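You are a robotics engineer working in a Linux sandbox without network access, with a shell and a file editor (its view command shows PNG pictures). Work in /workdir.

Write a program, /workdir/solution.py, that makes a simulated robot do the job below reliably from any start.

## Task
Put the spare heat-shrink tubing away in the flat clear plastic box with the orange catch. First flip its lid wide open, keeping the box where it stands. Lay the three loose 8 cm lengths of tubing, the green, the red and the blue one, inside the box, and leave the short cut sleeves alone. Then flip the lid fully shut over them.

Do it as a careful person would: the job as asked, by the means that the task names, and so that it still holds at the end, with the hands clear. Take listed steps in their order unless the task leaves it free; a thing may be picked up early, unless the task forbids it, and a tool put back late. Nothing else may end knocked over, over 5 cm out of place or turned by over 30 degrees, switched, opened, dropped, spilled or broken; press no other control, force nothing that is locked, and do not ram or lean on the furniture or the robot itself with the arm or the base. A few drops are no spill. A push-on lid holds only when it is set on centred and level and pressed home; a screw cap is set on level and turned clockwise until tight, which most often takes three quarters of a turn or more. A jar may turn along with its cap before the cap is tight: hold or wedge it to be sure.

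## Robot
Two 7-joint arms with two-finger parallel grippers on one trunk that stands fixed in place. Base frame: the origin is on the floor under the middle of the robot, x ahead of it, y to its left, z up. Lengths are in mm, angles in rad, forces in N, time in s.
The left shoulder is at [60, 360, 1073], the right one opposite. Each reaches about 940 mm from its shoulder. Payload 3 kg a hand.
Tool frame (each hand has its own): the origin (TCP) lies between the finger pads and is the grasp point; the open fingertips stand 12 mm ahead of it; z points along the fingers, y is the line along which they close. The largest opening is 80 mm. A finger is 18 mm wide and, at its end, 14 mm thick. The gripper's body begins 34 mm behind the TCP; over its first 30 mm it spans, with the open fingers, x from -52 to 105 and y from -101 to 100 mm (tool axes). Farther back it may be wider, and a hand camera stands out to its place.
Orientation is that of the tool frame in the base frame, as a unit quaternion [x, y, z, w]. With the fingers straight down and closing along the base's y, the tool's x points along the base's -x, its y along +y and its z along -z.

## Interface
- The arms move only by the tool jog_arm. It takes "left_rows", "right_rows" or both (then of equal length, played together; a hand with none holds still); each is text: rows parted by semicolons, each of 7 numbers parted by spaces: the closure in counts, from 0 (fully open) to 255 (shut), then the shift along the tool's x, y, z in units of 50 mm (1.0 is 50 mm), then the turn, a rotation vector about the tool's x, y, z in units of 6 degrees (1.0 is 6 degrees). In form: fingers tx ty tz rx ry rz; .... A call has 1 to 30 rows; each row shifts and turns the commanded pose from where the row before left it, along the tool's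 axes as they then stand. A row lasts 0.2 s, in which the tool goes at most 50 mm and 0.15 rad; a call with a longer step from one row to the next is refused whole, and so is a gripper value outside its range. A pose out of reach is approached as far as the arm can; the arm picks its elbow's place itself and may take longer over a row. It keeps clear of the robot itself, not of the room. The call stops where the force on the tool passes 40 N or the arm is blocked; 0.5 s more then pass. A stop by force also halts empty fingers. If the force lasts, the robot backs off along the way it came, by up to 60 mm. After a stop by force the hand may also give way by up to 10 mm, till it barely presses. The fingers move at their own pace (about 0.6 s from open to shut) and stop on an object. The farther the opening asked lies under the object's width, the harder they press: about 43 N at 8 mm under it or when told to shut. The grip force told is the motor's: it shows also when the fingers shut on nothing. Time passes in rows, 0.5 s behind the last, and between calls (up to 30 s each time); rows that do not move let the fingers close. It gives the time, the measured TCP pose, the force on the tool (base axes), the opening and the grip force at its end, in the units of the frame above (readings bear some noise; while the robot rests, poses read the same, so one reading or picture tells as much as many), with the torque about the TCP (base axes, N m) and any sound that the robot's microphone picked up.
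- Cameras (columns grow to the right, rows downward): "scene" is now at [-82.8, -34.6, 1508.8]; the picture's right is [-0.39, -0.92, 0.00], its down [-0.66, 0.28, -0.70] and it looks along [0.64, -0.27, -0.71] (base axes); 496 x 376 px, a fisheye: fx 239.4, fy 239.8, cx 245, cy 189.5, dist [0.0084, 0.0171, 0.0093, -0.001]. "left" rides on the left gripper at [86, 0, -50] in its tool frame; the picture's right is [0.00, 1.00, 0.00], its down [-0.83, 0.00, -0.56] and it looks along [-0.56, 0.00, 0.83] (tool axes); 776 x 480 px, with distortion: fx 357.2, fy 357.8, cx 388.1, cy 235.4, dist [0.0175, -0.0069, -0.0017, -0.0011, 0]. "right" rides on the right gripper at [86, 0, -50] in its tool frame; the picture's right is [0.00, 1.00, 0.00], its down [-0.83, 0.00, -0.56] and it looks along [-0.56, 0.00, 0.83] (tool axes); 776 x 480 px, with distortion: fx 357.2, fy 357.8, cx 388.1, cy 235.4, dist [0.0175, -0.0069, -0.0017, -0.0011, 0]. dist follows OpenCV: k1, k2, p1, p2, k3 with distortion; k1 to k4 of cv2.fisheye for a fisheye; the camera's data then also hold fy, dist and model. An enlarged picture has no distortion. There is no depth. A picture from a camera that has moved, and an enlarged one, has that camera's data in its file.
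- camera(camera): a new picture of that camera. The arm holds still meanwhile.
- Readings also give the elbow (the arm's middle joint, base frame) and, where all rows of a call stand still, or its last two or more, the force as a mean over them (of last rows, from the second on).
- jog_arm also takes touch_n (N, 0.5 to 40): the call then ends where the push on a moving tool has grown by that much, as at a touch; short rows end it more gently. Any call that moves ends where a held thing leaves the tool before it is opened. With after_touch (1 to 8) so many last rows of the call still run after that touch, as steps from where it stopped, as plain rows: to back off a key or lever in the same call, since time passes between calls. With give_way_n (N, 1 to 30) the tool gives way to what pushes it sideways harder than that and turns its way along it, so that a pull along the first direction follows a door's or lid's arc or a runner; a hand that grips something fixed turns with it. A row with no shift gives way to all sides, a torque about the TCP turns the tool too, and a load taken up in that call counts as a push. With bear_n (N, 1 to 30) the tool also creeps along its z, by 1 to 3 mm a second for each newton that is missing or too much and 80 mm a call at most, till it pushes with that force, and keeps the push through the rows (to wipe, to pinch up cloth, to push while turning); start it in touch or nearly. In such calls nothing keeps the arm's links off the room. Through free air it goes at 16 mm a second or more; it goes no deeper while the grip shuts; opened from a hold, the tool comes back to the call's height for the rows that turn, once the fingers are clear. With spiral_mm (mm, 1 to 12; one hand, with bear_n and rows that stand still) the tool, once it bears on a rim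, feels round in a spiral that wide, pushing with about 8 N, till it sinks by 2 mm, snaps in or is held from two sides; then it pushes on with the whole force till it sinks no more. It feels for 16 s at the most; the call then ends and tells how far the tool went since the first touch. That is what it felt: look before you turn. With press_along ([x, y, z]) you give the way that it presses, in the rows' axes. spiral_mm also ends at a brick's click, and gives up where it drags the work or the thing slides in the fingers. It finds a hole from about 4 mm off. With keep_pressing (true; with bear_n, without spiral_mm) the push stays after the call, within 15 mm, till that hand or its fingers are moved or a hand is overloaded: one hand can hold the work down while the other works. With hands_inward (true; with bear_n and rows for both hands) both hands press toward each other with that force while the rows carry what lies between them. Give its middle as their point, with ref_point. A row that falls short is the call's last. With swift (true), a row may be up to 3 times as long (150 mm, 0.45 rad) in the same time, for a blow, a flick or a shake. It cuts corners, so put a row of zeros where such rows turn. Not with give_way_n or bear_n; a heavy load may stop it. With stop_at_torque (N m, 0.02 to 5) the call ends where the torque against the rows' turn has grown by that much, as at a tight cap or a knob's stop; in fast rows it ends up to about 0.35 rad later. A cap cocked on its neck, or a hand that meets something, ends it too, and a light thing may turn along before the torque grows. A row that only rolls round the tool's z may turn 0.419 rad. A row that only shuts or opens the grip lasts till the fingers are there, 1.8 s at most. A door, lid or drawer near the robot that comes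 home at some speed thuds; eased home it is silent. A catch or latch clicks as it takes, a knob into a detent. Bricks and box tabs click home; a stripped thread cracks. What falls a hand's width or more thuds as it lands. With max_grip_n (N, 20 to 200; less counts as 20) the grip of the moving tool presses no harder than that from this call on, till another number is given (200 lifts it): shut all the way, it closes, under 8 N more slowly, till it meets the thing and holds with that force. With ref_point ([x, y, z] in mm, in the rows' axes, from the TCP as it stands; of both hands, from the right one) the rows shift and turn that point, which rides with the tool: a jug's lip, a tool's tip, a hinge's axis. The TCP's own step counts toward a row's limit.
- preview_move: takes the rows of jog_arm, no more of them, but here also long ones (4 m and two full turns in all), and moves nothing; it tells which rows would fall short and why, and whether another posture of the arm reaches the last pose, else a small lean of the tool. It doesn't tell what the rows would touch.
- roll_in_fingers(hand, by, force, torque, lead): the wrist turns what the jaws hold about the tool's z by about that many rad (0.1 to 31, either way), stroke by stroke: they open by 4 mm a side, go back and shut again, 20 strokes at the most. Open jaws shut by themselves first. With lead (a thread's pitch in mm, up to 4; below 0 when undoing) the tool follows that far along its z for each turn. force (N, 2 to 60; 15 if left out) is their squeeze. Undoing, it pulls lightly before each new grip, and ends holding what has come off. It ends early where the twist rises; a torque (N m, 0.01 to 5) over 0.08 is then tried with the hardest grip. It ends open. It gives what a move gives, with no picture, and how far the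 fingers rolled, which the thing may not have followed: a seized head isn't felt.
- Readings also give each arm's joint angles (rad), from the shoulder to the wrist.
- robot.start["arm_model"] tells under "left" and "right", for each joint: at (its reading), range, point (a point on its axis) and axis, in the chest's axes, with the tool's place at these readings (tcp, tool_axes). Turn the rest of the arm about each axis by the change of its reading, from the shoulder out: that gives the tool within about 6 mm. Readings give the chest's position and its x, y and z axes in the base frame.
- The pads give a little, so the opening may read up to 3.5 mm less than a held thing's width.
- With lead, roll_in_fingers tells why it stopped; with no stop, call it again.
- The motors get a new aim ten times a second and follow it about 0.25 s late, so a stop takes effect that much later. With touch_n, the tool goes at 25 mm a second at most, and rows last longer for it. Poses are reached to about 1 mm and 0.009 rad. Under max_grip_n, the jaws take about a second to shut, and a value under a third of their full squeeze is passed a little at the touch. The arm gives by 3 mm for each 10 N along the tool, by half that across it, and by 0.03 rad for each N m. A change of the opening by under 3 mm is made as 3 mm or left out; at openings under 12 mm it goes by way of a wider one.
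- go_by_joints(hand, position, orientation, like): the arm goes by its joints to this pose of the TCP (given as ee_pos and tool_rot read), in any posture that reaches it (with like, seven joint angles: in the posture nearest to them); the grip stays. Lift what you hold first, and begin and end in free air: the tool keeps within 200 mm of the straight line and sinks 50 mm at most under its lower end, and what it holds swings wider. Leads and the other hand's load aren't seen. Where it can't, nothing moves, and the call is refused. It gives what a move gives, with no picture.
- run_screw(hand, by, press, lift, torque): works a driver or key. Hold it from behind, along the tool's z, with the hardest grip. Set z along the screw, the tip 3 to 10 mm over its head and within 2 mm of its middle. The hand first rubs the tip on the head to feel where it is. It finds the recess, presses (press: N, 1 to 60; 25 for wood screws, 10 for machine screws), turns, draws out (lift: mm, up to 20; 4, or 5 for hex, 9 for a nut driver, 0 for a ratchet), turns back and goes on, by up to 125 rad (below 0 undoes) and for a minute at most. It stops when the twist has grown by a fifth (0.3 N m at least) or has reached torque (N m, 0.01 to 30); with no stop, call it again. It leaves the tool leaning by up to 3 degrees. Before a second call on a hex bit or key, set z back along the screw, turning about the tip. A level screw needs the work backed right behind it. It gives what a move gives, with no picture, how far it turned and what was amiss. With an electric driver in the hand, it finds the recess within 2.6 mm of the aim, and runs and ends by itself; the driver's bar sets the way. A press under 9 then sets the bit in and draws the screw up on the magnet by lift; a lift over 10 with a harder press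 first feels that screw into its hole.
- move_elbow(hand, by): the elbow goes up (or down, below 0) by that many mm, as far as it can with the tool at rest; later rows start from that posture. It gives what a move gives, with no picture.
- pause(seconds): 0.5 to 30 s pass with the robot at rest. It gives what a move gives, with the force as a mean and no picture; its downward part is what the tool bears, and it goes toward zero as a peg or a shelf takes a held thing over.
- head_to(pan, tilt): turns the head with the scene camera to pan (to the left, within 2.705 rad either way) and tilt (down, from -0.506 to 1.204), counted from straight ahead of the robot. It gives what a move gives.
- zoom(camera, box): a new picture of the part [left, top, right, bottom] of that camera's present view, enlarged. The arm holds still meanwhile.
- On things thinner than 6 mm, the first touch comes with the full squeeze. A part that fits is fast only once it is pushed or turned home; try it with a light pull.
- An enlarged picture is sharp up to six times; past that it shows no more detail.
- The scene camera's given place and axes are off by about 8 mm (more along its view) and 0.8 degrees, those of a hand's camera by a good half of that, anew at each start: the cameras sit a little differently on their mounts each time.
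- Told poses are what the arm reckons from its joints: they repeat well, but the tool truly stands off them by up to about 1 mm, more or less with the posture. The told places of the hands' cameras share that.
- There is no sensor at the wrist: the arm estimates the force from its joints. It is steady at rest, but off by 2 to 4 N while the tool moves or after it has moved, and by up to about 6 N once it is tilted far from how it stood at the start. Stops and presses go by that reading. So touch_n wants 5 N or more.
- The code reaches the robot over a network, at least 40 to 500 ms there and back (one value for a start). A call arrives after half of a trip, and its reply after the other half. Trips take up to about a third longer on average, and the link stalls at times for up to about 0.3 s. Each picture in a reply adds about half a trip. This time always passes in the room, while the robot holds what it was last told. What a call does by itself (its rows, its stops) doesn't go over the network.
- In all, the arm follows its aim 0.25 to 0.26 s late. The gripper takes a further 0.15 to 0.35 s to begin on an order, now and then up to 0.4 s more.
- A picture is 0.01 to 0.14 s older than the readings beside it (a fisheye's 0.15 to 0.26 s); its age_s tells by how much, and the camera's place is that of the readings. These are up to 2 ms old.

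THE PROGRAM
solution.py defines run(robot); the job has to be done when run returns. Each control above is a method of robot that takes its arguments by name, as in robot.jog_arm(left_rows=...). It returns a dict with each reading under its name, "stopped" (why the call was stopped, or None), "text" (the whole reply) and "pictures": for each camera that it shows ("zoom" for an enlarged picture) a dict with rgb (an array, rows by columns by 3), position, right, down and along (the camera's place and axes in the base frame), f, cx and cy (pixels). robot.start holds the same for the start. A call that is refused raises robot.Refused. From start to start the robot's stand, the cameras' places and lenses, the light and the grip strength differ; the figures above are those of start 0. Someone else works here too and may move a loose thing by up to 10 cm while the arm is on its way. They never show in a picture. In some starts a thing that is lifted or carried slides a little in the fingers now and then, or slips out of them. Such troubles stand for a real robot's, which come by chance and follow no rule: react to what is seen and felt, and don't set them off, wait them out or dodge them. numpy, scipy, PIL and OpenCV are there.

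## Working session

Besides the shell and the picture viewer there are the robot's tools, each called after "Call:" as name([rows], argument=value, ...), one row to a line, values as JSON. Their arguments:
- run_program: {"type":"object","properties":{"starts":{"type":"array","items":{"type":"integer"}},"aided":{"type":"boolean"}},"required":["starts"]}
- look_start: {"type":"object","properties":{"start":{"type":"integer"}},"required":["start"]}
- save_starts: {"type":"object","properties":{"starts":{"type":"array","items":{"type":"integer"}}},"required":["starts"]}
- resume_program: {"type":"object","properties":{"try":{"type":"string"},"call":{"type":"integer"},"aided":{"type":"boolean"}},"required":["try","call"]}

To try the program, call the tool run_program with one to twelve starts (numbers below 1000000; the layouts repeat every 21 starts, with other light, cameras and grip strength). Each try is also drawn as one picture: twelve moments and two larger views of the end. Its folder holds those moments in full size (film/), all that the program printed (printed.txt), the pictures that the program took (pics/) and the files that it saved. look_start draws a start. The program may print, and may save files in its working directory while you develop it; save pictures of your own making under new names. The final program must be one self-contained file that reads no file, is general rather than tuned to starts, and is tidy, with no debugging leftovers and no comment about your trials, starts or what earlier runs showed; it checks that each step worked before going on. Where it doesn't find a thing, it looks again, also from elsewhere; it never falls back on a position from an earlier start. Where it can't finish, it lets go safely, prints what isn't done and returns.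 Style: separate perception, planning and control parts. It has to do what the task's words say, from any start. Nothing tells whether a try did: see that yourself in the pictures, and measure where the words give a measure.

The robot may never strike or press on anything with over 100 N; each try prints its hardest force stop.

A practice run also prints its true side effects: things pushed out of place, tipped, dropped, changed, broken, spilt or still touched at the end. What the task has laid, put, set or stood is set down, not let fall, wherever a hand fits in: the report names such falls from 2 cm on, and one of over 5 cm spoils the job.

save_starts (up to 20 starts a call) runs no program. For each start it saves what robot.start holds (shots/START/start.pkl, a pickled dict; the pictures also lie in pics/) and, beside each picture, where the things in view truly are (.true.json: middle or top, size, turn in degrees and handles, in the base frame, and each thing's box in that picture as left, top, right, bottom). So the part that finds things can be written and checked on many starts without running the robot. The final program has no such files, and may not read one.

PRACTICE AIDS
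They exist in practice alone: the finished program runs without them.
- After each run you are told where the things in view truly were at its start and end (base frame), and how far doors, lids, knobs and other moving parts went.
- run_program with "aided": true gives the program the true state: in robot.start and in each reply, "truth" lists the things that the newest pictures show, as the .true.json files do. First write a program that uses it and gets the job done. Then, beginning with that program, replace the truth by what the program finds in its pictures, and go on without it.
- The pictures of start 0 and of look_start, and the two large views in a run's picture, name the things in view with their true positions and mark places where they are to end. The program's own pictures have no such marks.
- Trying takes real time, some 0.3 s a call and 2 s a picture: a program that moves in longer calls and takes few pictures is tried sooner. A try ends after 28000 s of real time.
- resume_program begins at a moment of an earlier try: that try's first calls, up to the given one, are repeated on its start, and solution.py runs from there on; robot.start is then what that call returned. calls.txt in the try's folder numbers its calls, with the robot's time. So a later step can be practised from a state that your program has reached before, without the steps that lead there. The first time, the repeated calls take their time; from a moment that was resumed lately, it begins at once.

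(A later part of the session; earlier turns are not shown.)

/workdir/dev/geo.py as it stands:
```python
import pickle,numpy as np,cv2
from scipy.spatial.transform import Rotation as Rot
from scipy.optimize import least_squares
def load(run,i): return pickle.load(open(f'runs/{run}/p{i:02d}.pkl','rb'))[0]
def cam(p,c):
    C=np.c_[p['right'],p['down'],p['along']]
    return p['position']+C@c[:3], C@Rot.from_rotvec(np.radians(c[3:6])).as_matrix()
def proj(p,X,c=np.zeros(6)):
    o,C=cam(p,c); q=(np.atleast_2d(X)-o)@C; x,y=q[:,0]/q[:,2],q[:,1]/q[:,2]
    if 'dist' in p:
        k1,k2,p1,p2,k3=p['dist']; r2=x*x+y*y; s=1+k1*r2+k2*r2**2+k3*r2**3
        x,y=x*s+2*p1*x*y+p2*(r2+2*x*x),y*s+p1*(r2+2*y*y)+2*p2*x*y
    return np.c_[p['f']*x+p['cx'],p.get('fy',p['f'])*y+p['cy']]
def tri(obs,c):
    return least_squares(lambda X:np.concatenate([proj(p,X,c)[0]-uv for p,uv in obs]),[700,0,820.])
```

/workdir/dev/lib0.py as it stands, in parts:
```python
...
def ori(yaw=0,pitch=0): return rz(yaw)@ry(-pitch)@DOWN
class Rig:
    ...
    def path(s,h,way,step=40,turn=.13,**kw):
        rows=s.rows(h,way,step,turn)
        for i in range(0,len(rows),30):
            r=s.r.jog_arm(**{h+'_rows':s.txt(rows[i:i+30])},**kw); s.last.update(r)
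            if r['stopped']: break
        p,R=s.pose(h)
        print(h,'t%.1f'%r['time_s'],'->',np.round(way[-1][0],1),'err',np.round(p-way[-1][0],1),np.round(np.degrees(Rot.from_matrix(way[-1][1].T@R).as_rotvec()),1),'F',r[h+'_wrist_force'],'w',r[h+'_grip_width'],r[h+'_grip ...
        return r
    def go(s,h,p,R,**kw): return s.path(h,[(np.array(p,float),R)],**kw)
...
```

View /workdir/v/a.png

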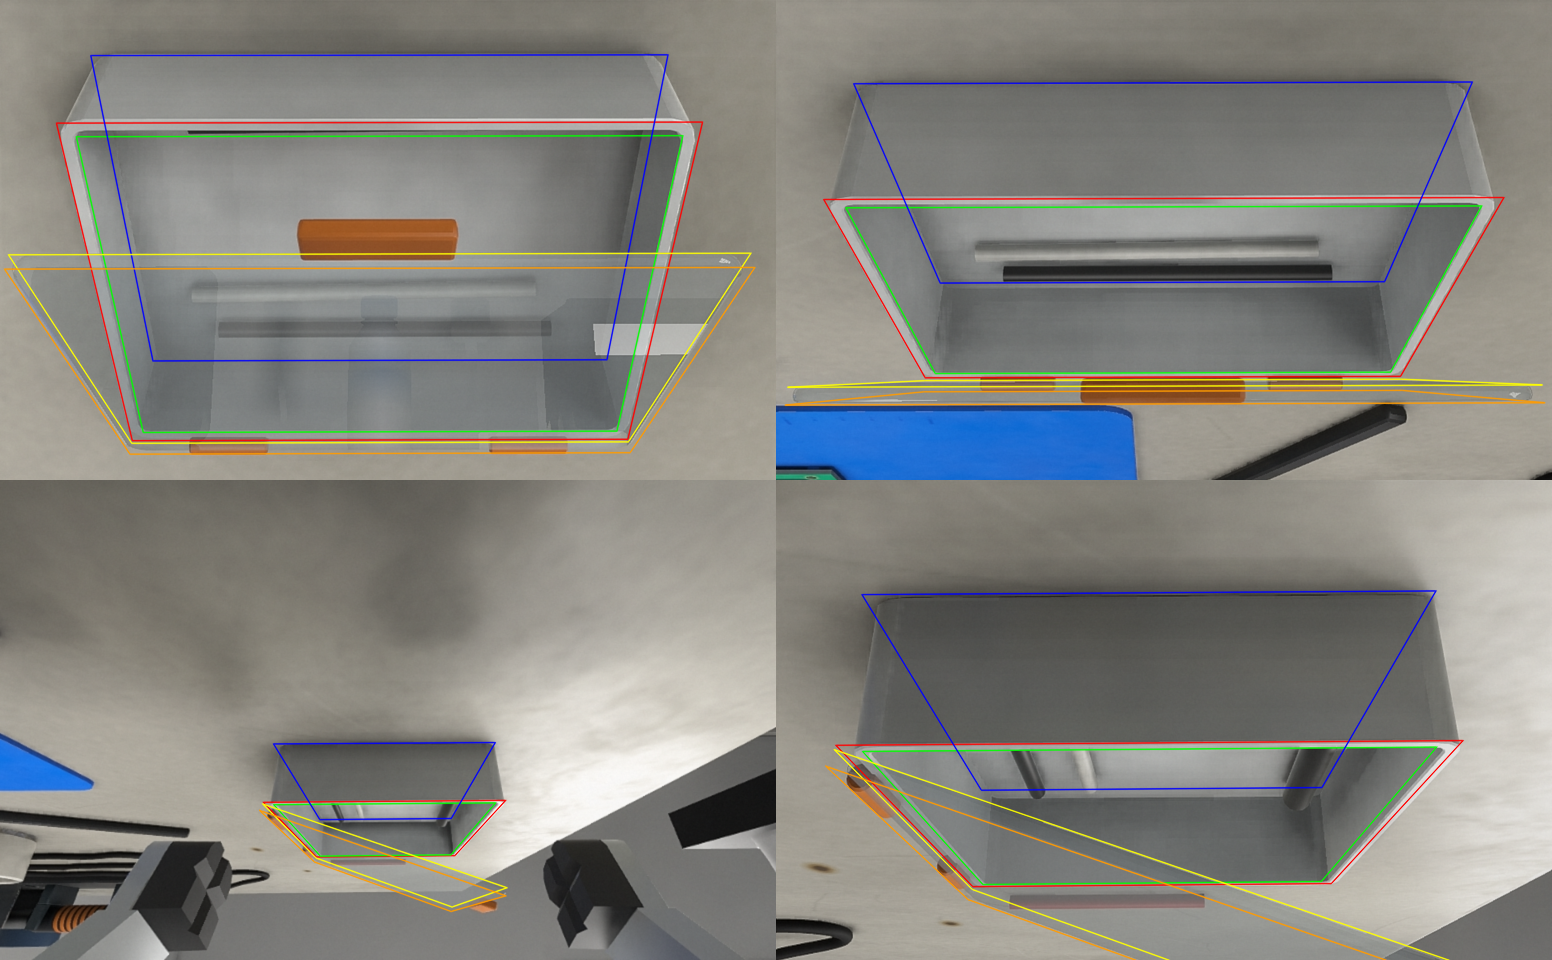

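```bash
cd /workdir; sed -i "s/^        print(h,'t%.1f'/        if VERB: print(h,'t%.1f'/; s/^DOWN=/VERB=True\nDOWN=/" dev/lib0.py; cat > dev/e4.py <<'E'
VERB=False
def truth(r,name):
    return [t for t in r.get('truth',[]) if t['name']==name]
def run(robot):
    g=Rig(robot)
    H=np.array(truth(robot.start,'tubing box lid')[0]['pivot'])
    def rep(r,b):
        print('   ',b,[t['now'] for t in truth(r,'tubing box lid')],[(np.round(np.array(t['centre'])-H+[47,0,12]).tolist(),t['yaw'],t['tilt']) for t in truth(r,'tubing box') if 'centre' in t])
    g.go('left',H+[-40,260,130],ori(-90,15))
    robot.camera(camera='left')
    g.cl['right']=255
    R=ori(0,38)
    def tcp(th,s=14):
        th=np.radians(th); d=np.array([-np.cos(th),0,np.sin(th)])
        return H+101*d+s*(R[:,2] if th<np.radians(52) else -d)-R@[-9,0,12]
    g.go('right',tcp(14)+[-40,0,80],R)
    g.go('right',tcp(14)-R[:,2]*25,R)
    r=g.go('right',tcp(14),R,step=10)
    rep(r,14)
    a=14
    for b in (30,45,55,65,80,95):
        r=g.path('right',[(tcp(t),R) for t in np.linspace(a,b,int((b-a)/3)+2)[1:]])
        a=b
        rep(r,b)
    rep(robot.camera(camera='left'),0)
E
cat dev/lib0.py dev/e4.py > solution.py
```

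```text
(no output)
```

Call:
run_program(starts=[0,1,3,4,7,8], aided=true)

```text
start 0: the program ran to its end; ended at 19 s after 12 calls; force stops 0; side effects: none; picture: runs/006_start0/film.png
truly, at the start (base frame, mm): tubing box lid middle [751.0, -50.0, 841.0], turned to 18.6 degrees (shut 0.0, open 110.0); wide heat-shrink tubing middle [770.0, -270.0, 803.0], turned -90.0 degrees; tubing box top [750.0, -50.0, 802.0], turned -90.0 degrees; medium heat-shrink tubing middle [770.0, 170.0, 803.0], turned -90.0 degrees; medium heat-shrink tubing middle [850.0, -210.0, 803.0], turned 0.0 degrees; wide heat-shrink tubing middle [716.0, -48.0, 806.0], turned 1.0 degrees; tubing box middle [750.0, -50.0, 812.0], turned -90.0 degrees; narrow heat-shrink tubing middle [767.0, -53.0, 804.0], turned 1.0 degrees; narrow heat-shrink tubing middle [779.0, -48.0, 804.0], turned 0.0 degrees
truly, at the end (base frame, mm): tubing box lid middle [807.0, -51.0, 872.0], turned to 88.7 degrees (shut 0.0, open 110.0); wide heat-shrink tubing middle [770.0, -270.0, 803.0], turned -90.0 degrees; tubing box top [761.0, -51.0, 802.0], turned -90.0 degrees; medium heat-shrink tubing middle [770.0, 170.0, 803.0], turned -90.0 degrees; medium heat-shrink tubing middle [850.0, -210.0, 803.0], turned 0.0 degrees; narrow heat-shrink tubing middle [790.0, -49.0, 804.0], turned 0.0 degrees; narrow heat-shrink tubing middle [778.0, -54.0, 804.0], turned 1.0 degrees; tubing box middle [761.0, -51.0, 812.0], turned -90.0 degrees; wide heat-shrink tubing middle [727.0, -49.0, 806.0], turned 1.0 degrees; flux brush middle [959.0, -5.0, 807.0], turned -28.0 degrees; solvent dish middle [1050.0, 35.0, 815.0], turned -90.0 degrees; video chip middle [1009.0, -228.0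, 811.0], turned -90.0 degrees; tweezers leaf middle [923.0, -316.0, 807.0], turned to 5.0 degrees (shut 5.0, open 0.0); wand cable middle [1048.0, 189.0, 807.0]; curved tweezers middle [923.0, -316.0, 803.0], turned -90.0 degrees; upright blue capacitor middle [1063.0, -239.0, 824.0], turned to -0.0 degrees (shut 0.0, open 68.0)
truly, parts that move: tubing box lid turns from 0 (shut) to 110 (open) degrees: 18.6 at the start, 18.6 to 88.7 on the way, 88.7 at the end; vice screw knob turns from 0 (shut) to 2340 (open) degrees: 0 at the start, 0 to 0 on the way, 0 at the end; vice jaw slides from 0 (shut) to 26 (open) mm: 0 at the start, 0 to 0 on the way, 0 at the end; tweezers leaf turns from 5 (shut) to 0 (open) degrees: 5 at the start, 5 to 5 on the way, 5 at the end; upright blue capacitor turns from 0 (shut) to 68 (open) degrees: -0 at the start, -0 to -0 on the way, -0 at the end
    14 [18.6] [([0.0, 0.0, 0.0], -90.0, 0)]
    30 [29.9] [([2.0, 0.0, 0.0], -90.0, 0)]
    45 [43.1] [([6.0, -1.0, 0.0], -90.0, 0)]
    55 [51.8] [([7.0, -1.0, 0.0], -90.0, 0)]
    65 [60.7] [([9.0, 0.0, 0.0], -90.0, 0)]
    80 [73.8] [([11.0, -1.0, 0.0], -90.0, 0)]
    95 [88.7] [([11.0, -1.0, 0.0], -90.0, 0)]
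    0 [88.7] [([11.0, -1.0, 0.0], -90.0, 0)]

start 1: the program ran to its end; ended at 17 s after 12 calls; force stops 0; side effects: none; picture: runs/006_start1/film.png
truly, at the start (base frame, mm): tubing box lid middle [701.0, 50.0, 841.0], turned to 18.6 degrees (shut 0.0, open 110.0); wide heat-shrink tubing middle [720.0, -170.0, 803.0], turned -90.0 degrees; tubing box top [700.0, 50.0, 802.0], turned -90.0 degrees; medium heat-shrink tubing middle [720.0, 270.0, 803.0], turned -90.0 degrees; medium heat-shrink tubing middle [800.0, -110.0, 803.0], turned 0.0 degrees; wide heat-shrink tubing middle [666.0, 52.0, 806.0], turned 1.0 degrees; tubing box middle [700.0, 50.0, 812.0], turned -90.0 degrees; narrow heat-shrink tubing middle [717.0, 47.0, 804.0], turned 1.0 degrees; narrow heat-shrink tubing middle [729.0, 52.0, 804.0], turned 0.0 degrees; tweezers leaf middle [873.0, -216.0, 807.0], turned to 5.0 degrees (shut 5.0, open 0.0); curved tweezers middle [873.0, -216.0, 803.0], turned -90.0 degrees; fine heat-shrink sleeve middle [860.0, -302.0, 803.0], turned -15.0 degrees; thin heat-shrink sleeve middle [866.0, -332.0, 803.0], turned -125.0 degrees; thin heat-shrink sleeve middle [888.0, -302.0, 803.0], turned -70.0 degrees
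truly, at the end (base frame, mm): tubing box lid middle [768.0, 50.0, 871.0], turned to 73.7 degrees (shut 0.0, open 110.0); wide heat-shrink tubing middle [720.0, -170.0, 803.0], turned -90.0 degrees; tubing box top [734.0, 50.0, 802.0], turned -90.0 degrees; medium heat-shrink tubing middle [720.0, 270.0, 803.0], turned -90.0 degrees; medium heat-shrink tubing middle [800.0, -110.0, 803.0], turned 0.0 degrees; tubing box middle [734.0, 50.0, 812.0], turned -90.0 degrees; narrow heat-shrink tubing middle [751.0, 46.0, 804.0], turned 1.0 degrees; narrow heat-shrink tubing middle [763.0, 51.0, 804.0], turned 0.0 degrees; wide heat-shrink tubing middle [700.0, 52.0, 806.0], turned 1.0 degrees; flux brush middle [909.0, 95.0, 807.0], turned -28.0 degrees; solvent dish middle [1000.0, 135.0, 815.0], turned -90.0 degrees; video chip middle [959.0, -128.0, 811.0], turned -90.0 degrees; tweezers leaf middle [873.0, -216.0, 807.0], turned to 5.0 degrees (shut 5.0, open 0.0); wand cable middle [998.0, 289.0, 807.0]; curved tweezers middle [873.0, -216.0, 803.0], turned -90.0 degrees; upright blue capacitor middle [1013.0, -139.0, 824.0], turned to -0.0 degrees (shut 0.0, open 68.0)
truly, parts that move: tubing box lid turns from 0 (shut) to 110 (open) degrees: 18.6 at the start, 18.6 to 73.7 on the way, 73.7 at the end; tweezers leaf turns from 5 (shut) to 0 (open) degrees: 5 at the start, 5 to 5 on the way, 5 at the end; upright blue capacitor turns from 0 (shut) to 68 (open) degrees: -0 at the start, -0 to -0 on the way, -0 at the end
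    14 [18.6] [([0.0, 0.0, 0.0], -90.0, 0)]
    30 [29.9] [([2.0, 0.0, 0.0], -90.0, 0)]
    45 [43.7] [([5.0, 0.0, 0.0], -90.0, 0)]
    55 [52.8] [([8.0, 0.0, 0.0], -90.0, 0)]
    65 [59.3] [([12.0, 0.0, 0.0], -90.0, 0)]
    80 [66.3] [([25.0, 0.0, 0.0], -90.0, 0)]
    95 [73.7] [([34.0, 0.0, 0.0], -90.0, 0)]
    0 [73.7] [([34.0, 0.0, 0.0], -90.0, 0)]

start 3: the program ran to its end; ended at 23 s after 12 calls; force stops 0; side effects: none; picture: runs/006_start3/film.png
truly, at the start (base frame, mm): tubing box lid middle [751.0, -50.0, 841.0], turned to 18.6 degrees (shut 0.0, open 110.0); wide heat-shrink tubing middle [770.0, -270.0, 803.0], turned -90.0 degrees; tubing box top [750.0, -50.0, 802.0], turned -90.0 degrees; medium heat-shrink tubing middle [770.0, 170.0, 803.0], turned -90.0 degrees; medium heat-shrink tubing middle [850.0, -210.0, 803.0], turned 0.0 degrees; tubing box middle [750.0, -50.0, 812.0], turned -90.0 degrees; narrow heat-shrink tubing middle [767.0, -54.0, 804.0], turned 1.0 degrees; narrow heat-shrink tubing middle [779.0, -49.0, 804.0], turned 0.0 degrees
truly, at the end (base frame, mm): tubing box lid middle [822.0, -51.0, 869.0], turned to 68.3 degrees (shut 0.0, open 110.0); wide heat-shrink tubing middle [770.0, -270.0, 803.0], turned -90.0 degrees; tubing box top [793.0, -51.0, 802.0], turned -90.0 degrees; medium heat-shrink tubing middle [770.0, 170.0, 803.0], turned -90.0 degrees; medium heat-shrink tubing middle [850.0, -210.0, 803.0], turned 0.0 degrees; tubing box middle [793.0, -51.0, 812.0], turned -90.0 degrees; narrow heat-shrink tubing middle [809.0, -55.0, 804.0], turned 1.0 degrees; wide heat-shrink tubing middle [759.0, -50.0, 806.0], turned 1.0 degrees; narrow heat-shrink tubing middle [822.0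, -50.0, 804.0], turned 0.0 degrees; flux brush middle [959.0, -5.0, 807.0], turned -28.0 degrees; solvent dish middle [1050.0, 35.0, 815.0], turned -90.0 degrees; video chip middle [1009.0, -228.0, 811.0], turned -90.0 degrees; tweezers leaf middle [923.0, -316.0, 807.0], turned to 5.0 degrees (shut 5.0, open 0.0); wand cable middle [1048.0, 189.0, 807.0]; curved tweezers middle [923.0, -316.0, 803.0], turned -90.0 degrees; upright blue capacitor middle [1063.0, -239.0, 824.0], turned to -0.0 degrees (shut 0.0, open 68.0)
truly, parts that move: tubing box lid turns from 0 (shut) to 110 (open) degrees: 18.6 at the start, 18.6 to 68.3 on the way, 68.3 at the end; vice screw knob turns from 0 (shut) to 2340 (open) degrees: 0 at the start, 0 to 0 on the way, 0 at the end; vice jaw slides from 0 (shut) to 26 (open) mm: 0 at the start, 0 to 0 on the way, 0 at the end; tweezers leaf turns from 5 (shut) to 0 (open) degrees: 5 at the start, 5 to 5 on the way, 5 at the end; upright blue capacitor turns from 0 (shut) to 68 (open) degrees: -0 at the start, -0 to -0 on the way, -0 at the end
    14 [18.6] [([1.0, 0.0, 0.0], -90.0, 0)]
    30 [28.6] [([4.0, 0.0, 0.0], -90.0, 0)]
    45 [41.1] [([10.0, -2.0, 0.0], -89.0, 0)]
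    55 [50.1] [([12.0, -2.0, 0.0], -89.0, 0)]
    65 [56.4] [([17.0, -1.0, 0.0], -90.0, 0)]
    80 [64.2] [([27.0, -2.0, 0.0], -90.0, 0)]
    95 [68.3] [([44.0, -1.0, 0.0], -90.0, 0)]
    0 [68.3] [([44.0, -1.0, 0.0], -90.0, 0)]

start 4: the program ran to its end; ended at 18 s after 12 calls; force stops 0; side effects: none; picture: runs/006_start4/film.png
truly, at the start (base frame, mm): tubing box lid middle [701.0, 50.0, 841.0], turned to 18.6 degrees (shut 0.0, open 110.0); wide heat-shrink tubing middle [720.0, -170.0, 803.0], turned -90.0 degrees; tubing box top [700.0, 50.0, 802.0], turned -90.0 degrees; medium heat-shrink tubing middle [720.0, 270.0, 803.0], turned -90.0 degrees; medium heat-shrink tubing middle [800.0, -110.0, 803.0], turned 0.0 degrees; wide heat-shrink tubing middle [666.0, 52.0, 806.0], turned 1.0 degrees; tubing box middle [700.0, 50.0, 812.0], turned -90.0 degrees; narrow heat-shrink tubing middle [717.0, 46.0, 804.0], turned 1.0 degrees; narrow heat-shrink tubing middle [729.0, 51.0, 804.0], turned 0.0 degrees; tweezers leaf middle [873.0, -216.0, 807.0], turned to 5.0 degrees (shut 5.0, open 0.0); curved tweezers middle [873.0, -216.0, 803.0], turned -90.0 degrees; fine heat-shrink sleeve middle [860.0, -302.0, 803.0], turned -15.0 degrees; thin heat-shrink sleeve middle [866.0, -332.0, 803.0], turned -125.0 degrees; thin heat-shrink sleeve middle [888.0, -302.0, 803.0], turned -70.0 degrees; wide heat-shrink sleeve middle [884.0, -372.0, 805.0], turned -80.0 degrees; wide heat-shrink sleeve middle [868.0, -410.0, 805.0], turned -25.0 degrees
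truly, at the end (base frame, mm): tubing box lid middle [766.0, 50.0, 871.0], turned to 74.5 degrees (shut 0.0, open 110.0); wide heat-shrink tubing middle [720.0, -170.0, 803.0], turned -90.0 degrees; tubing box top [732.0, 50.0, 802.0], turned -90.0 degrees; medium heat-shrink tubing middle [720.0, 270.0, 803.0], turned -90.0 degrees; medium heat-shrink tubing middle [800.0, -110.0, 803.0], turned 0.0 degrees; tubing box middle [732.0, 50.0, 812.0], turned -90.0 degrees; narrow heat-shrink tubing middle [749.0, 46.0, 804.0], turned 1.0 degrees; narrow heat-shrink tubing middle [761.0, 51.0, 804.0], turned 0.0 degrees; wide heat-shrink tubing middle [698.0, 52.0, 806.0], turned 1.0 degrees; flux brush middle [909.0, 95.0, 807.0], turned -28.0 degrees; solvent dish middle [1000.0, 135.0, 815.0], turned -90.0 degrees; video chip middle [959.0, -128.0, 811.0], turned -90.0 degrees; tweezers leaf middle [873.0, -216.0, 807.0], turned to 5.0 degrees (shut 5.0, open 0.0); wand cable middle [998.0, 289.0, 807.0]; curved tweezers middle [873.0, -216.0, 803.0], turned -90.0 degrees; upright blue capacitor middle [1013.0, -139.0, 824.0], turned to -0.0 degrees (shut 0.0, open 68.0)
truly, parts that move: tubing box lid turns from 0 (shut) to 110 (open) degrees: 18.6 at the start, 18.6 to 74.5 on the way, 74.5 at the end; tweezers leaf turns from 5 (shut) to 0 (open) degrees: 5 at the start, 5 to 5 on the way, 5 at the end; upright blue capacitor turns from 0 (shut) to 68 (open) degrees: -0 at the start, -0 to -0 on the way, -0 at the end
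    14 [18.6] [([0.0, 0.0, 0.0], -90.0, 0)]
    30 [28.8] [([2.0, -1.0, 0.0], -90.0, 0)]
    45 [43.1] [([6.0, 0.0, 0.0], -90.0, 0)]
    55 [51.3] [([9.0, 0.0, 0.0], -90.0, 0)]
    65 [57.0] [([17.0, 0.0, 0.0], -90.0, 0)]
    80 [62.6] [([31.0, 0.0, 0.0], -90.0, 0)]
    95 [74.4] [([32.0, 0.0, 0.0], -90.0, 0)]
    0 [74.5] [([32.0, 0.0, 0.0], -90.0, 0)]

start 7: the program ran to its end; ended at 18 s after 12 calls; force stops 0; side effects: none; picture: runs/006_start7/film.png
truly, at the start (base frame, mm): tubing box lid middle [701.0, 50.0, 841.0], turned to 18.6 degrees (shut 0.0, open 110.0); wide heat-shrink tubing middle [720.0, -170.0, 803.0], turned -90.0 degrees; tubing box top [700.0, 50.0, 802.0], turned -90.0 degrees; medium heat-shrink tubing middle [720.0, 270.0, 803.0], turned -90.0 degrees; medium heat-shrink tubing middle [800.0, -110.0, 803.0], turned 0.0 degrees; wide heat-shrink tubing middle [666.0, 52.0, 806.0], turned 1.0 degrees; tubing box middle [700.0, 50.0, 812.0], turned -90.0 degrees; narrow heat-shrink tubing middle [717.0, 46.0, 804.0], turned 1.0 degrees; narrow heat-shrink tubing middle [729.0, 51.0, 804.0], turned 0.0 degrees; tweezers leaf middle [873.0, -216.0, 807.0], turned to 5.0 degrees (shut 5.0, open 0.0); curved tweezers middle [873.0, -216.0, 803.0], turned -90.0 degrees; fine heat-shrink sleeve middle [860.0, -302.0, 803.0], turned -15.0 degrees; thin heat-shrink sleeve middle [866.0, -332.0, 803.0], turned -125.0 degrees; thin heat-shrink sleeve middle [888.0, -302.0, 803.0], turned -70.0 degrees; wide heat-shrink sleeve middle [884.0, -372.0, 805.0], turned -80.0 degrees
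truly, at the end (base frame, mm): tubing box lid middle [758.0, 49.0, 872.0], turned to 85.9 degrees (shut 0.0, open 110.0); wide heat-shrink tubing middle [720.0, -170.0, 803.0], turned -90.0 degrees; tubing box top [714.0, 49.0, 802.0], turned -90.0 degrees; medium heat-shrink tubing middle [720.0, 270.0, 803.0], turned -90.0 degrees; medium heat-shrink tubing middle [800.0, -110.0, 803.0], turned 0.0 degrees; narrow heat-shrink tubing middle [744.0, 50.0, 804.0], turned 0.0 degrees; narrow heat-shrink tubing middle [731.0, 45.0, 804.0], turned 1.0 degrees; tubing box middle [714.0, 49.0, 812.0], turned -90.0 degrees; wide heat-shrink tubing middle [680.0, 51.0, 806.0], turned 1.0 degrees; flux brush middle [909.0, 95.0, 807.0], turned -28.0 degrees; solvent dish middle [1000.0, 135.0, 815.0], turned -90.0 degrees; video chip middle [959.0, -128.0, 811.0], turned -90.0 degrees; tweezers leaf middle [873.0, -216.0, 807.0], turned to 5.0 degrees (shut 5.0, open 0.0); wand cable middle [998.0, 289.0, 807.0]; curved tweezers middle [873.0, -216.0, 803.0], turned -90.0 degrees; upright blue capacitor middle [1013.0, -139.0, 824.0], turned to -0.0 degrees (shut 0.0, open 68.0)
truly, parts that move: tubing box lid turns from 0 (shut) to 110 (open) degrees: 18.6 at the start, 18.6 to 85.9 on the way, 85.9 at the end; tweezers leaf turns from 5 (shut) to 0 (open) degrees: 5 at the start, 5 to 5 on the way, 5 at the end; upright blue capacitor turns from 0 (shut) to 68 (open) degrees: -0 at the start, -0 to -0 on the way, -0 at the end
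    14 [18.6] [([0.0, 0.0, 0.0], -90.0, 0)]
    30 [29.4] [([3.0, 0.0, 0.0], -90.0, 0)]
    45 [43.7] [([5.0, -1.0, 0.0], -90.0, 0)]
    55 [51.8] [([8.0, -1.0, 0.0], -90.0, 0)]
    65 [60.8] [([9.0, -1.0, 0.0], -90.0, 0)]
    80 [73.8] [([10.0, -1.0, 0.0], -90.0, 0)]
    95 [85.9] [([14.0, -1.0, 0.0], -90.0, 0)]
    0 [85.9] [([14.0, -1.0, 0.0], -90.0, 0)]

start 8: the program ran to its end; ended at 22 s after 12 calls; force stops 0; side effects: none; picture: runs/006_start8/film.png
truly, at the start (base frame, mm): tubing box lid middle [701.0, 0.0, 841.0], turned to 18.6 degrees (shut 0.0, open 110.0); wide heat-shrink tubing middle [720.0, -220.0, 803.0], turned -90.0 degrees; tubing box top [700.0, 0.0, 802.0], turned -90.0 degrees; medium heat-shrink tubing middle [720.0, 220.0, 803.0], turned -90.0 degrees; medium heat-shrink tubing middle [800.0, -160.0, 803.0], turned 0.0 degrees; wide heat-shrink tubing middle [666.0, 2.0, 806.0], turned 1.0 degrees; tubing box middle [700.0, 0.0, 812.0], turned -90.0 degrees; narrow heat-shrink tubing middle [717.0, -4.0, 804.0], turned 1.0 degrees; narrow heat-shrink tubing middle [729.0, 1.0, 804.0], turned 0.0 degrees; tweezers leaf middle [873.0, -266.0, 807.0], turned to 5.0 degrees (shut 5.0, open 0.0); curved tweezers middle [873.0, -266.0, 803.0], turned -90.0 degrees; fine heat-shrink sleeve middle [860.0, -352.0, 803.0], turned -15.0 degrees
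truly, at the end (base frame, mm): tubing box lid middle [759.0, 0.0, 872.0], turned to 84.1 degrees (shut 0.0, open 110.0); wide heat-shrink tubing middle [720.0, -220.0, 803.0], turned -90.0 degrees; tubing box top [717.0, -1.0, 802.0], turned -90.0 degrees; medium heat-shrink tubing middle [720.0, 220.0, 803.0], turned -90.0 degrees; medium heat-shrink tubing middle [800.0, -160.0, 803.0], turned 0.0 degrees; tubing box middle [717.0, -1.0, 812.0], turned -90.0 degrees; narrow heat-shrink tubing middle [746.0, 1.0, 804.0], turned 0.0 degrees; narrow heat-shrink tubing middle [734.0, -4.0, 804.0], turned 2.0 degrees; wide heat-shrink tubing middle [683.0, 1.0, 806.0], turned 1.0 degrees; flux brush middle [909.0, 45.0, 807.0], turned -28.0 degrees; solvent dish middle [1000.0, 85.0, 815.0], turned -90.0 degrees; video chip middle [959.0, -178.0, 811.0], turned -90.0 degrees; tweezers leaf middle [873.0, -266.0, 807.0], turned to 5.0 degrees (shut 5.0, open 0.0); wand cable middle [998.0, 239.0, 807.0]; curved tweezers middle [873.0, -266.0, 803.0], turned -90.0 degrees; upright blue capacitor middle [1013.0, -189.0, 824.0], turned to -0.0 degrees (shut 0.0, open 68.0)
truly, parts that move: tubing box lid turns from 0 (shut) to 110 (open) degrees: 18.6 at the start, 18.6 to 84.1 on the way, 84.1 at the end; tweezers leaf turns from 5 (shut) to 0 (open) degrees: 5 at the start, 5 to 5 on the way, 5 at the end; vice screw knob turns from 0 (shut) to 2340 (open) degrees: 0 at the start, 0 to 0 on the way, 0 at the end; vice jaw slides from 0 (shut) to 26 (open) mm: 0 at the start, 0 to 0 on the way, 0 at the end; upright blue capacitor turns from 0 (shut) to 68 (open) degrees: -0 at the start, -0 to -0 on the way, -0 at the end
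    14 [18.6] [([0.0, 0.0, 0.0], -90.0, 0)]
    30 [29.3] [([3.0, 0.0, 0.0], -90.0, 0)]
    45 [43.3] [([6.0, 0.0, 0.0], -90.0, 0)]
    55 [51.1] [([10.0, -1.0, 0.0], -90.0, 0)]
    65 [56.8] [([16.0, -1.0, 0.0], -90.0, 0)]
    80 [70.8] [([16.0, -1.0, 0.0], -90.0, 0)]
    95 [84.1] [([17.0, -1.0, 0.0], -90.0, 0)]
    0 [84.1] [([17.0, -1.0, 0.0], -90.0, 0)]
```

```bash
cd /workdir; cat > dev/hand.py <<'E'
from geo import *
def back(p,uv,y):
    s=least_squares(lambda a:proj(p,np.array([a[0],y,a[1]]))[0]-uv,[600,1050.]); return s.x
p=load('003_start2',5)
print('side view: tool x, tool z')
for n,(a,b),y in [('tipL',(388,67),54),('tipR',(449,67),54),('padend',(388,129),54),('rootL',(382,231),60),('rootR',(458,231),60),('bodyL',(355,237),95),('bodyR',(489,237),95),('bodyL2',(350,305),100),('bodyR2',(493,305),100),('bodytop',(352,541),95),('cam1',(131,269),13),('cam2',(72,339),13),('cam3',(131,381),13),('cam4',(189,309),13),('stalk',(325,428),5),('blk1',(504,256),16),('blk2',(581,260),16),('blk3',(584,378),16),('wristL',(279,465),0),('wristR',(555,465),0)]:
    x,z=back(p,np.array([250+a/3,240+b/3]),-100+y); print(n,round(600-x,1),round(1000-z,1))
p=load('003_start2',7)
print('front')
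for n,(a,b),y in [('tipL',(1036,88),9),('tipR',(1114,88),9),('padend',(1034,138),9),('flareL',(1003,200),10),('flareR',(1147,200),10),('rootL',(1001,227),10),('bodyL',(790,228),18),('bodyL2',(760,260),18),('bodyR',(1362,230),18),('bodyR2',(1394,270),18),('blk',(1020,268),52),('blkR',(1132,268),52),('cable',(748,440),0),('pilot',(1368,530),50),('pilot2',(1340,487),50)]:
    x,z=back(p,np.array([270+(a-720)/3,240+b/3]),-100+y); print(n,round(600-x,1),round(1000-z,1))
E
python3 dev/hand.py
```

```text
side view: tool x, tool z
tipL 6.2 9.1
tipR -11.6 9.1
padend 6.2 -8.8
rootL 7.7 -37.4
rootR -13.5 -37.4
bodyL 13.4 -37.5
bodyR -19.6 -37.6
bodyL2 14.3 -53.1
bodyR2 -20.0 -53.2
bodytop 13.5 -106.7
cam1 88.8 -50.6
cam2 106.3 -71.8
cam3 87.2 -84.5
cam4 69.9 -63.0
stalk 27.0 -100.3
blk1 -30.0 -46.9
blk2 -54.4 -48.2
blk3 -54.2 -83.8
wristL 41.9 -112.4
wristR -46.5 -112.8
front
tipL 11.3 7.3
tipR -14.7 7.2
padend 11.9 -9.2
flareL 21.9 -29.2
flareR -25.1 -29.4
rootL 22.4 -37.8
bodyL 88.7 -37.6
bodyL2 97.6 -47.4
bodyR -92.7 -38.8
bodyR2 -102.1 -51.1
blk 14.2 -47.8
blkR -17.6 -47.9
cable 103.4 -104.5
pilot -81.6 -117.6
pilot2 -74.4 -106.7
```

```bash
cd /workdir; mkdir -p parts; cat > parts/a_model.py <<'E'
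"""Put the three loose lengths of heat-shrink tubing away in the clear box.

One hand presses the light box to the bench while the other flips the lid. Each tube is
then pinched off the bench and laid slantwise in the box, which keeps the wide hand clear
of the standing lid. The lid is flipped back in the same way and pressed home.

Lengths are in mm and angles in degrees, unless a name says otherwise.
"""
import itertools
from dataclasses import dataclass, replace

import cv2
import numpy as np
from scipy.optimize import least_squares
from scipy.spatial.transform import Rotation

# ======================================================================================
# Shapes and frames
# ======================================================================================

SIDE = {"left": 1, "right": -1}
OTHER = {"left": "right", "right": "left"}
SHOULDER = {"left": np.array([60.0, 360.0]), "right": np.array([60.0, -360.0])}
UP = np.array([0.0, 0.0, 1.0])

FULL_OPENING = 80.0
TIP_AHEAD = 12.0
FINGER_HALF_WIDTH = 9.0
FINGER_THICKNESS = 14.0

# The box's frame stands on the bench under its middle: u to the hinge, v along the hinge.
BOX_HALF = np.array([45.0, 58.0])
BOX_HEIGHT = 24.0
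WALL = 3.0
FLOOR = 2.0
HINGE = np.array([47.0, 0.0, 24.0])
LID_REACH = 92.0
LID_THICKNESS = 2.5
CATCH_REACH = 101.0
CATCH_HALF_WIDTH = 12.0
LID_STOP = 110.0

TUBE_LENGTH = 80.0
TUBE_DIAMETER = {"green": 7.5, "blue": 5.5, "red": 5.5}


class Unfinished(Exception):
    """A step cannot be done; the message says why."""


def turn(axis, angle):
    return Rotation.from_euler(axis, angle, degrees=True).as_matrix()


def wrap(angle):
    return (angle + 180.0) % 360.0 - 180.0


def heading(yaw):
    return turn("z", yaw)[:, 0]


def bearing(vector):
    return float(np.degrees(np.arctan2(vector[1], vector[0])))


def unit(vector):
    return vector / np.linalg.norm(vector, axis=-1, keepdims=True)


@dataclass(frozen=True)
class Pose:
    """A tool pose: the fingers point down, lean by pitch towards yaw and close level."""
    position: np.ndarray
    yaw: float
    pitch: float

    @classmethod
    def placing(cls, tool_point, target, yaw, pitch):
        """The pose that brings a point of the tool to a target."""
        return cls(target - cls(np.zeros(3), yaw, pitch).to_world(tool_point), yaw, pitch)

    @property
    def axes(self):
        return turn("z", self.yaw) @ turn("y", -self.pitch) @ np.diag([-1.0, 1.0, -1.0])

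    def to_world(self, points):
        return self.position + np.asarray(points, float) @ self.axes.T

    def to_tool(self, points):
        return (points - self.position) @ self.axes

    def shifted(self, shift):
        return replace(self, position=self.position + shift)

    def backed(self, distance):
        return self.shifted(-distance * self.axes[:, 2])

    def at_height(self, z):
        return self.shifted((z - self.position[2]) * UP)

    def towards(self, other, share):
        return Pose(self.position + share * (other.position - self.position),
                    self.yaw + share * (other.yaw - self.yaw),
                    self.pitch + share * (other.pitch - self.pitch))


@dataclass(frozen=True)
class Box:
    """The box; its lid's frame lies on the hinge: to the catch, along the hinge, opening."""
    origin: np.ndarray
    yaw: float
    lid: float

    @property
    def bench(self):
        return self.origin[2]

    @property
    def lid_axes(self):
        return turn("z", self.yaw) @ turn("y", self.lid) @ np.diag([-1.0, 1.0, 1.0])

    def to_world(self, points):
        return self.origin + np.asarray(points, float) @ turn("z", self.yaw).T

    def to_box(self, points):
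        return (points - self.origin) @ turn("z", self.yaw)

    def from_lid(self, points):
        return self.to_world(HINGE) + np.asarray(points, float) @ self.lid_axes.T

    def to_lid(self, points):
        return (points - self.to_world(HINGE)) @ self.lid_axes

    def moved_from(self, other):
        """How far the corners stand from those of another sighting."""
        corners = [[u, v, 0.0] for u in (-BOX_HALF[0], BOX_HALF[0]) for v in (-BOX_HALF[1], BOX_HALF[1])]
        return np.linalg.norm((self.to_world(corners) - other.to_world(corners))[:, :2], axis=1).max()


@dataclass(frozen=True)
class Tube:
    colour: str
    centre: np.ndarray
    yaw: float

    @property
    def ends(self):
        return self.centre + np.outer([-0.5, 0.5], TUBE_LENGTH * heading(self.yaw))


E
cat > parts/c_plan.py <<'E'
# ======================================================================================
# Planning
# ======================================================================================

def block(low, high, spacing):
    """Points on the surface of an axis-aligned block."""
    axes = [np.linspace(a, b, int(np.ceil(abs(b - a) / spacing)) + 1) for a, b in zip(low, high)]
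    points = np.array(list(itertools.product(*axes)))
    return points[np.any(np.isclose(points, low) | np.isclose(points, high), axis=1)]


def make_finger():
    """The finger on the tool's +y side with the jaws shut; it flares behind its pad."""
    points = block([-FINGER_HALF_WIDTH, 0, -34], [FINGER_HALF_WIDTH, FINGER_THICKNESS, TIP_AHEAD], 1.5)
    points[:, 1] *= np.interp(-points[:, 2], [6, 26], [1.0, 25.0 / FINGER_THICKNESS])
    return points


FINGER = make_finger()
HAND_BODY = np.vstack([block([-20, -102, -60], [20, 102, -34], 5), block([-28, -104, -125], [28, 104, -60], 8),
                       block([-52, -16, -82], [-28, 16, -44], 5), block([-45, -45, -210], [45, 45, -110], 10),
                       block([-15, -15, -14], [15, 15, 14], 5) @ turn("y", -34).T + [91, 0, -61]])


def finger_points(opening):
    one = FINGER + [0, opening / 2, 0]
    return np.vstack([one, one * [1, -1, 1]])


def block_distance(points, low, high):
    """Signed distance of points from an axis-aligned block."""
    excess = np.maximum(np.array(low) - points, points - np.array(high))
    return np.linalg.norm(np.maximum(excess, 0), axis=1) + np.minimum(excess.max(axis=1), 0)


def clearance(points, box):
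    """The least distance of the points from the box's walls, lid and catch."""
    local, on_lid = np.abs(box.to_box(points)), box.to_lid(points)
    (u, v), far = BOX_HALF, -1e3
    return min(block_distance(local, [u - WALL, far, far], [u, v, BOX_HEIGHT]).min(),
               block_distance(local, [far, v - WALL, far], [u, v, BOX_HEIGHT]).min(),
               block_distance(on_lid, [0, -v, 0], [LID_REACH, v, LID_THICKNESS]).min(),
               block_distance(on_lid, [0, -CATCH_HALF_WIDTH, -1], [CATCH_REACH, CATCH_HALF_WIDTH, 3]).min())


def hand_clearance(pose, opening, box):
    body = pose.to_world(HAND_BODY)
    return min(clearance(body, box), clearance(pose.to_world(finger_points(opening)), box),
               body[:, 2].min() - box.bench)


def tip_depth(pitch):
    """How far the fingertips' lowest edge lies under the TCP."""
    return TIP_AHEAD * np.cos(np.radians(pitch)) + FINGER_HALF_WIDTH * np.sin(np.radians(abs(pitch)))


def camera_pose(target, yaw, pitch, back, height):
    """The pose whose camera stands that far back from a target and that high over it."""
    return Pose.placing([86, 0, -50], target - back * heading(yaw) + height * UP, yaw, pitch)


def side_views(box, hand):
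    """Poses from which a hand watches the box from its own side, the best first."""
    return [camera_pose(box.origin, box.yaw - SIDE[hand] * slant, pitch, back, 200)
            for slant, pitch, back in ((80, 15, 240), (60, 20, 260), (40, 25, 280))]


def top_views(box, hand):
    """Poses from which a hand looks down into the box, the best first."""
    return [camera_pose(box.origin, box.yaw - SIDE[hand] * slant, pitch, back, 215)
            for slant, pitch, back in ((0, 5, 100), (15, 10, 130), (25, 20, 190))]


def hold_pose(box, hand):
    """One open finger's tip lies on the front rim, near the hand's own side, outside the lid's sweep."""
    side = SIDE[hand]
    fingertip = [0, -side * (FULL_OPENING + FINGER_THICKNESS) / 2, TIP_AHEAD]
    return Pose.placing(fingertip, box.to_world([-BOX_HALF[0], side * 38, BOX_HEIGHT]), box.yaw - side * 10, 26)


def lid_contact(box, hand, angle, pushing, slant, pitch):
    """Shut fingers reach in over the lid's side edge and just touch it as it stands at that angle.

    With pushing = 1 they touch its inner face, with -1 its outer face.
    """
    side, lid = SIDE[hand], replace(box, lid=angle)
    radius = np.interp(angle, [25, 60], [90, 76]) if pushing > 0 else 72
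    overlap = np.interp(angle, [20, 40], [8, 14]) if pushing > 0 else 20
    pose = Pose.placing([-FINGER_HALF_WIDTH, 0, TIP_AHEAD], lid.from_lid([radius, side * (BOX_HALF[1] - overlap), 0]),
                        box.yaw - side * slant, pitch)
    points = lid.to_lid(pose.to_world(finger_points(0)))
    over = points[(points[:, 0] < LID_REACH) & (np.abs(points[:, 1]) < BOX_HALF[1]), 2]
    gap = -over.max() if pushing > 0 else LID_THICKNESS - over.min()
    return pose.shifted(gap * lid.lid_axes[:, 2])


def lid_strokes(box, hand, goal):
    """Ways of swinging the lid to an angle, the best first.

    Each comes in from beside the box, follows the lid's arc and goes out to the side again.
    """
    pushing = 1 if goal > box.lid else -1
    lead = np.interp(box.lid, [20, 40], [2, 7]) if pushing > 0 else 7
    angles = np.linspace(box.lid - pushing * lead, goal, int(abs(goal - box.lid) / 4) + 3)
    outward = heading(box.yaw + SIDE[hand] * 90)
    for last_slant, pitch in ((75, 40), (55, 45), (40, 50)):
        def contact(angle):
            return lid_contact(box, hand, angle, pushing, np.interp(angle, [45, 100], [90, last_slant]),
                               np.interp(angle, [25, 60], [40, pitch]))
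        arc = [contact(angle) for angle in angles]
        eased = arc[-1].shifted(-pushing * 8 * replace(box, lid=goal).lid_axes[:, 2])
        yield [arc[0].shifted(40 * outward)] + arc + [eased, eased.shifted(45 * outward + 20 * UP)]


def press_poses(box, hand):
    """Poses at which shut fingertips lie on the shut lid just behind its catch, the best first."""
    spot = box.to_world([-BOX_HALF[0] + 14, 0, BOX_HEIGHT + LID_THICKNESS])
    return [Pose.placing([FINGER_HALF_WIDTH, 0, TIP_AHEAD], spot, box.yaw, pitch) for pitch in (10, 25)]


@dataclass(frozen=True)
class Grasp:
    hand: str
    pose: Pose
    opening: float


def grasps(tube, box):
    """Ways of pinching a tube, the best first.

    The fingers take it short of its middle, so that it reaches ahead of the hand into the box.
    Jaws that come askew turn the tube into line as they shut.
    """
    options = []
    for hand, flip, askew, pitch, ahead, opening in itertools.product(
            SIDE, (0, 180), (0, -15, 15, -30, 30), (12, 20, 28), (14, 26, 0), (26, 16)):
        reach = tube.centre[:2] - SHOULDER[hand]
        along = bearing(reach) + wrap(tube.yaw + flip - bearing(reach))
        off_reach = abs(along + askew - bearing(reach))
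        if off_reach < 125 and (opening > 20 or not askew):
            cost = (np.linalg.norm(reach) / 20 + max(0, off_reach - 80) / 5 + abs(askew) + (pitch - 12) / 4
                    + abs(ahead - 14) / 4 + (26 - opening) / 2)
            spot = tube.centre - ahead * heading(along) - TUBE_DIAMETER[tube.colour] / 2 * UP
            pose = Pose.placing([0, 0, TIP_AHEAD], spot, along + askew, pitch).at_height(spot[2] + tip_depth(pitch))
            options.append((cost, Grasp(hand, pose, opening + abs(askew) / 3)))
    for _, grasp in sorted(options, key=lambda option: option[0]):
        if all(hand_clearance(grasp.pose.shifted(rise * UP), grasp.opening, box) > 4 for rise in (0, 25, 50, 75, 100)):
            yield grasp


RELEASE_OPENING = 14.0
LANES = (-16.0, 0.0, 16.0)


def lay_poses(box, centre_in_tool, pitch, lane, height):
    """Poses that hold a level tube slantwise in the box with the fingertips that high, the best first."""
    for slant, shift in itertools.product((36, 30, 24), (0, -5, 5, -10, 10, -20)):
        pose = Pose.placing(centre_in_tool, box.to_world([0, lane + shift, 0]), box.yaw + slant, pitch)
        pose = pose.at_height(box.bench + height + tip_depth(pitch))
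        if all(hand_clearance(pose.shifted(rise * UP), RELEASE_OPENING, box) > 4 for rise in (0, 20)):
            yield pose


E
cat > dev/t1.py <<'E'
exec(open('parts/a_model.py').read()); exec(open('parts/c_plan.py').read())
np.set_printoptions(precision=1,suppress=True)
from scipy.spatial import cKDTree
b=Box(np.array([0,0,0.]),0,18.6)
print(len(FINGER),len(HAND_BODY))
h=hold_pose(b,'left'); print(h)
def lidonly(points,box):
    on=box.to_lid(points); return min(block_distance(on,[0,-58,0],[92,58,2.5]).min(),block_distance(on,[0,-12,-1],[101,12,3]).min())
HP=np.vstack([HAND_BODY,finger_points(80)])
print('holder/lid',[(a,round(lidonly(h.to_world(HP),replace(b,lid=a)),1)) for a in (15,18.6,25,30,40,50,60,70)], h.to_world(HAND_BODY)[:,2].min())
T=cKDTree(h.to_world(HP))
for bb,goal in((b,107),(replace(b,lid=108),25)):
    s=next(lid_strokes(bb,'right',goal))
    angs=[bb.lid]+list(np.linspace(bb.lid+(-2 if goal>50 else 7),goal,len(s)-3))+[goal,goal]
    for p,a in list(zip(s,angs))[::2]:
        B=p.to_world(HAND_BODY); F=p.to_world(finger_points(0))
        print('%.0f'%a,p.position,'%.0f'%p.yaw,'body-lid %.1f fing-wall %.1f table %.1f other %.1f'%(clearance(B,replace(b,lid=a)),block_distance(F,[-45,-58,0],[45,58,24]).min(),B[:,2].min(),T.query(np.vstack([B,F]))[0].min()))
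o=replace(b,lid=108)
for pitch in (12,20,28):
  for ahead in (0,14,26):
    c=np.array([0,0,12.])+Pose(np.zeros(3),0,pitch).to_tool(np.array([ahead,0,0.]))
    out=[]
    for lane in LANES:
        p=next(lay_poses(o,c,pitch,lane,12),None)
        out.append(None if p is None else '%d %.0f body%.1f f%.1f'%(p.yaw,p.to_world(c)[1],clearance(p.to_world(HAND_BODY),o),clearance(p.to_world(finger_points(14)),o)))
    print(pitch,ahead,out)
E
python3 dev/t1.py
```

```text
1606 3212
Pose(position=array([-42. ,  85.2,  34.8]), yaw=-10, pitch=26)
holder/lid [(15, np.float64(3.2)), (18.6, np.float64(7.1)), (25, np.float64(9.6)), (30, np.float64(10.7)), (40, np.float64(12.2)), (50, np.float64(9.1)), (60, np.float64(21.0)), (70, np.float64(36.5))] 29.729809965266565
19 [ -42.9 -104.6   40.9] 90 body-lid 58.4 fing-wall 34.7 table 10.9 other 76.4
20 [-42.  -64.5  46.2] 90 body-lid 28.9 fing-wall 9.2 table 16.1 other 37.5
28 [-39.3 -62.2  54.3] 90 body-lid 25.4 fing-wall 15.7 table 24.3 other 37.6
35 [-34.9 -60.   60.4] 90 body-lid 20.8 fing-wall 21.5 table 30.4 other 35.1
43 [-28.7 -58.6  67.6] 90 body-lid 18.5 fing-wall 28.6 table 37.5 other 33.0
51 [-21.  -58.6  75.1] 88 body-lid 18.2 fing-wall 36.1 table 45.1 other 35.6
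58 [-11.2 -58.6  82.2] 86 body-lid 18.6 fing-wall 43.2 table 52.1 other 42.7
66 [ -2.6 -58.5  89. ] 84 body-lid 20.1 fing-wall 50.0 table 59.0 other 43.1
73 [  7.9 -58.5  95.5] 82 body-lid 22.6 fing-wall 56.6 table 65.5 other 39.1
81 [ 18.4 -58.4 100.1] 80 body-lid 24.6 fing-wall 61.1 table 70.1 other 34.1
88 [ 27.9 -58.3 102.9] 78 body-lid 26.4 fing-wall 64.0 table 72.9 other 30.9
96 [ 37.6 -58.2 104.4] 76 body-lid 28.4 fing-wall 65.4 table 74.3 other 30.9
103 [ 47.8 -58.1 104.4] 75 body-lid 30.5 fing-wall 65.4 table 74.4 other 35.4
107 [ 45.4 -58.1 106.2] 75 body-lid 34.4 fing-wall 67.2 table 76.2 other 34.4
108 [113.6 -92.1  74. ] 75 body-lid 29.6 fing-wall 71.9 table 44.0 other 93.4
111 [109.  -52.1  79.4] 75 body-lid 2.3 fing-wall 64.8 table 49.3 other 72.3
103 [ 96.2 -52.1  89.3] 75 body-lid 6.9 fing-wall 62.9 table 59.2 other 62.6
95 [ 80.7 -52.2  96.7] 76 body-lid 12.1 fing-wall 61.9 table 66.6 other 54.2
86 [ 64.8 -52.3 100.9] 79 body-lid 16.1 fing-wall 62.2 table 70.8 other 45.6
78 [ 50.5 -52.4 102.2] 81 body-lid 19.1 fing-wall 63.2 table 72.1 other 38.6
70 [ 40.4 -52.5 102.3] 83 body-lid 21.9 fing-wall 63.3 table 72.2 other 36.8
62 [ 30.5 -52.6 100.9] 85 body-lid 25.3 fing-wall 61.9 table 70.9 other 37.5
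54 [ 20.7 -52.6  97.9] 88 body-lid 28.6 fing-wall 58.9 table 67.8 other 41.0
45 [ 11.2 -52.6  93.2] 90 body-lid 31.9 fing-wall 54.2 table 63.1 other 44.5
37 [  1.9 -52.6  87.1] 90 body-lid 34.7 fing-wall 48.1 table 57.0 other 44.1
29 [ -6.5 -52.6  79.4] 90 body-lid 37.1 fing-wall 40.4 table 49.3 other 42.5
25 [ -6.9 -52.6  82.2] 90 body-lid 43.6 fing-wall 43.2 table 52.2 other 42.4
12 0 ['36 -16 body13.2 f15.2', '36 0 body4.1 f20.0', '36 -4 body6.5 f20.0']
12 14 ['36 -16 body26.7 f7.1', '36 0 body17.6 f9.0', '36 16 body8.8 f9.0']
12 26 [None, None, None]
20 0 ['36 -16 body20.4 f13.8', '36 0 body11.3 f17.7', '36 11 body5.1 f17.7']
20 14 ['36 -16 body27.5 f6.1', '36 0 body24.9 f7.6', '36 16 body15.9 f7.6']
20 26 [None, None, None]
28 0 ['36 -16 body23.5 f12.0', '36 0 body18.4 f15.3', '36 16 body9.4 f15.3']
28 14 ['36 -16 body23.5 f5.1', '36 0 body23.5 f6.2', '36 16 body22.9 f6.2']
28 26 [None, None, None]
```

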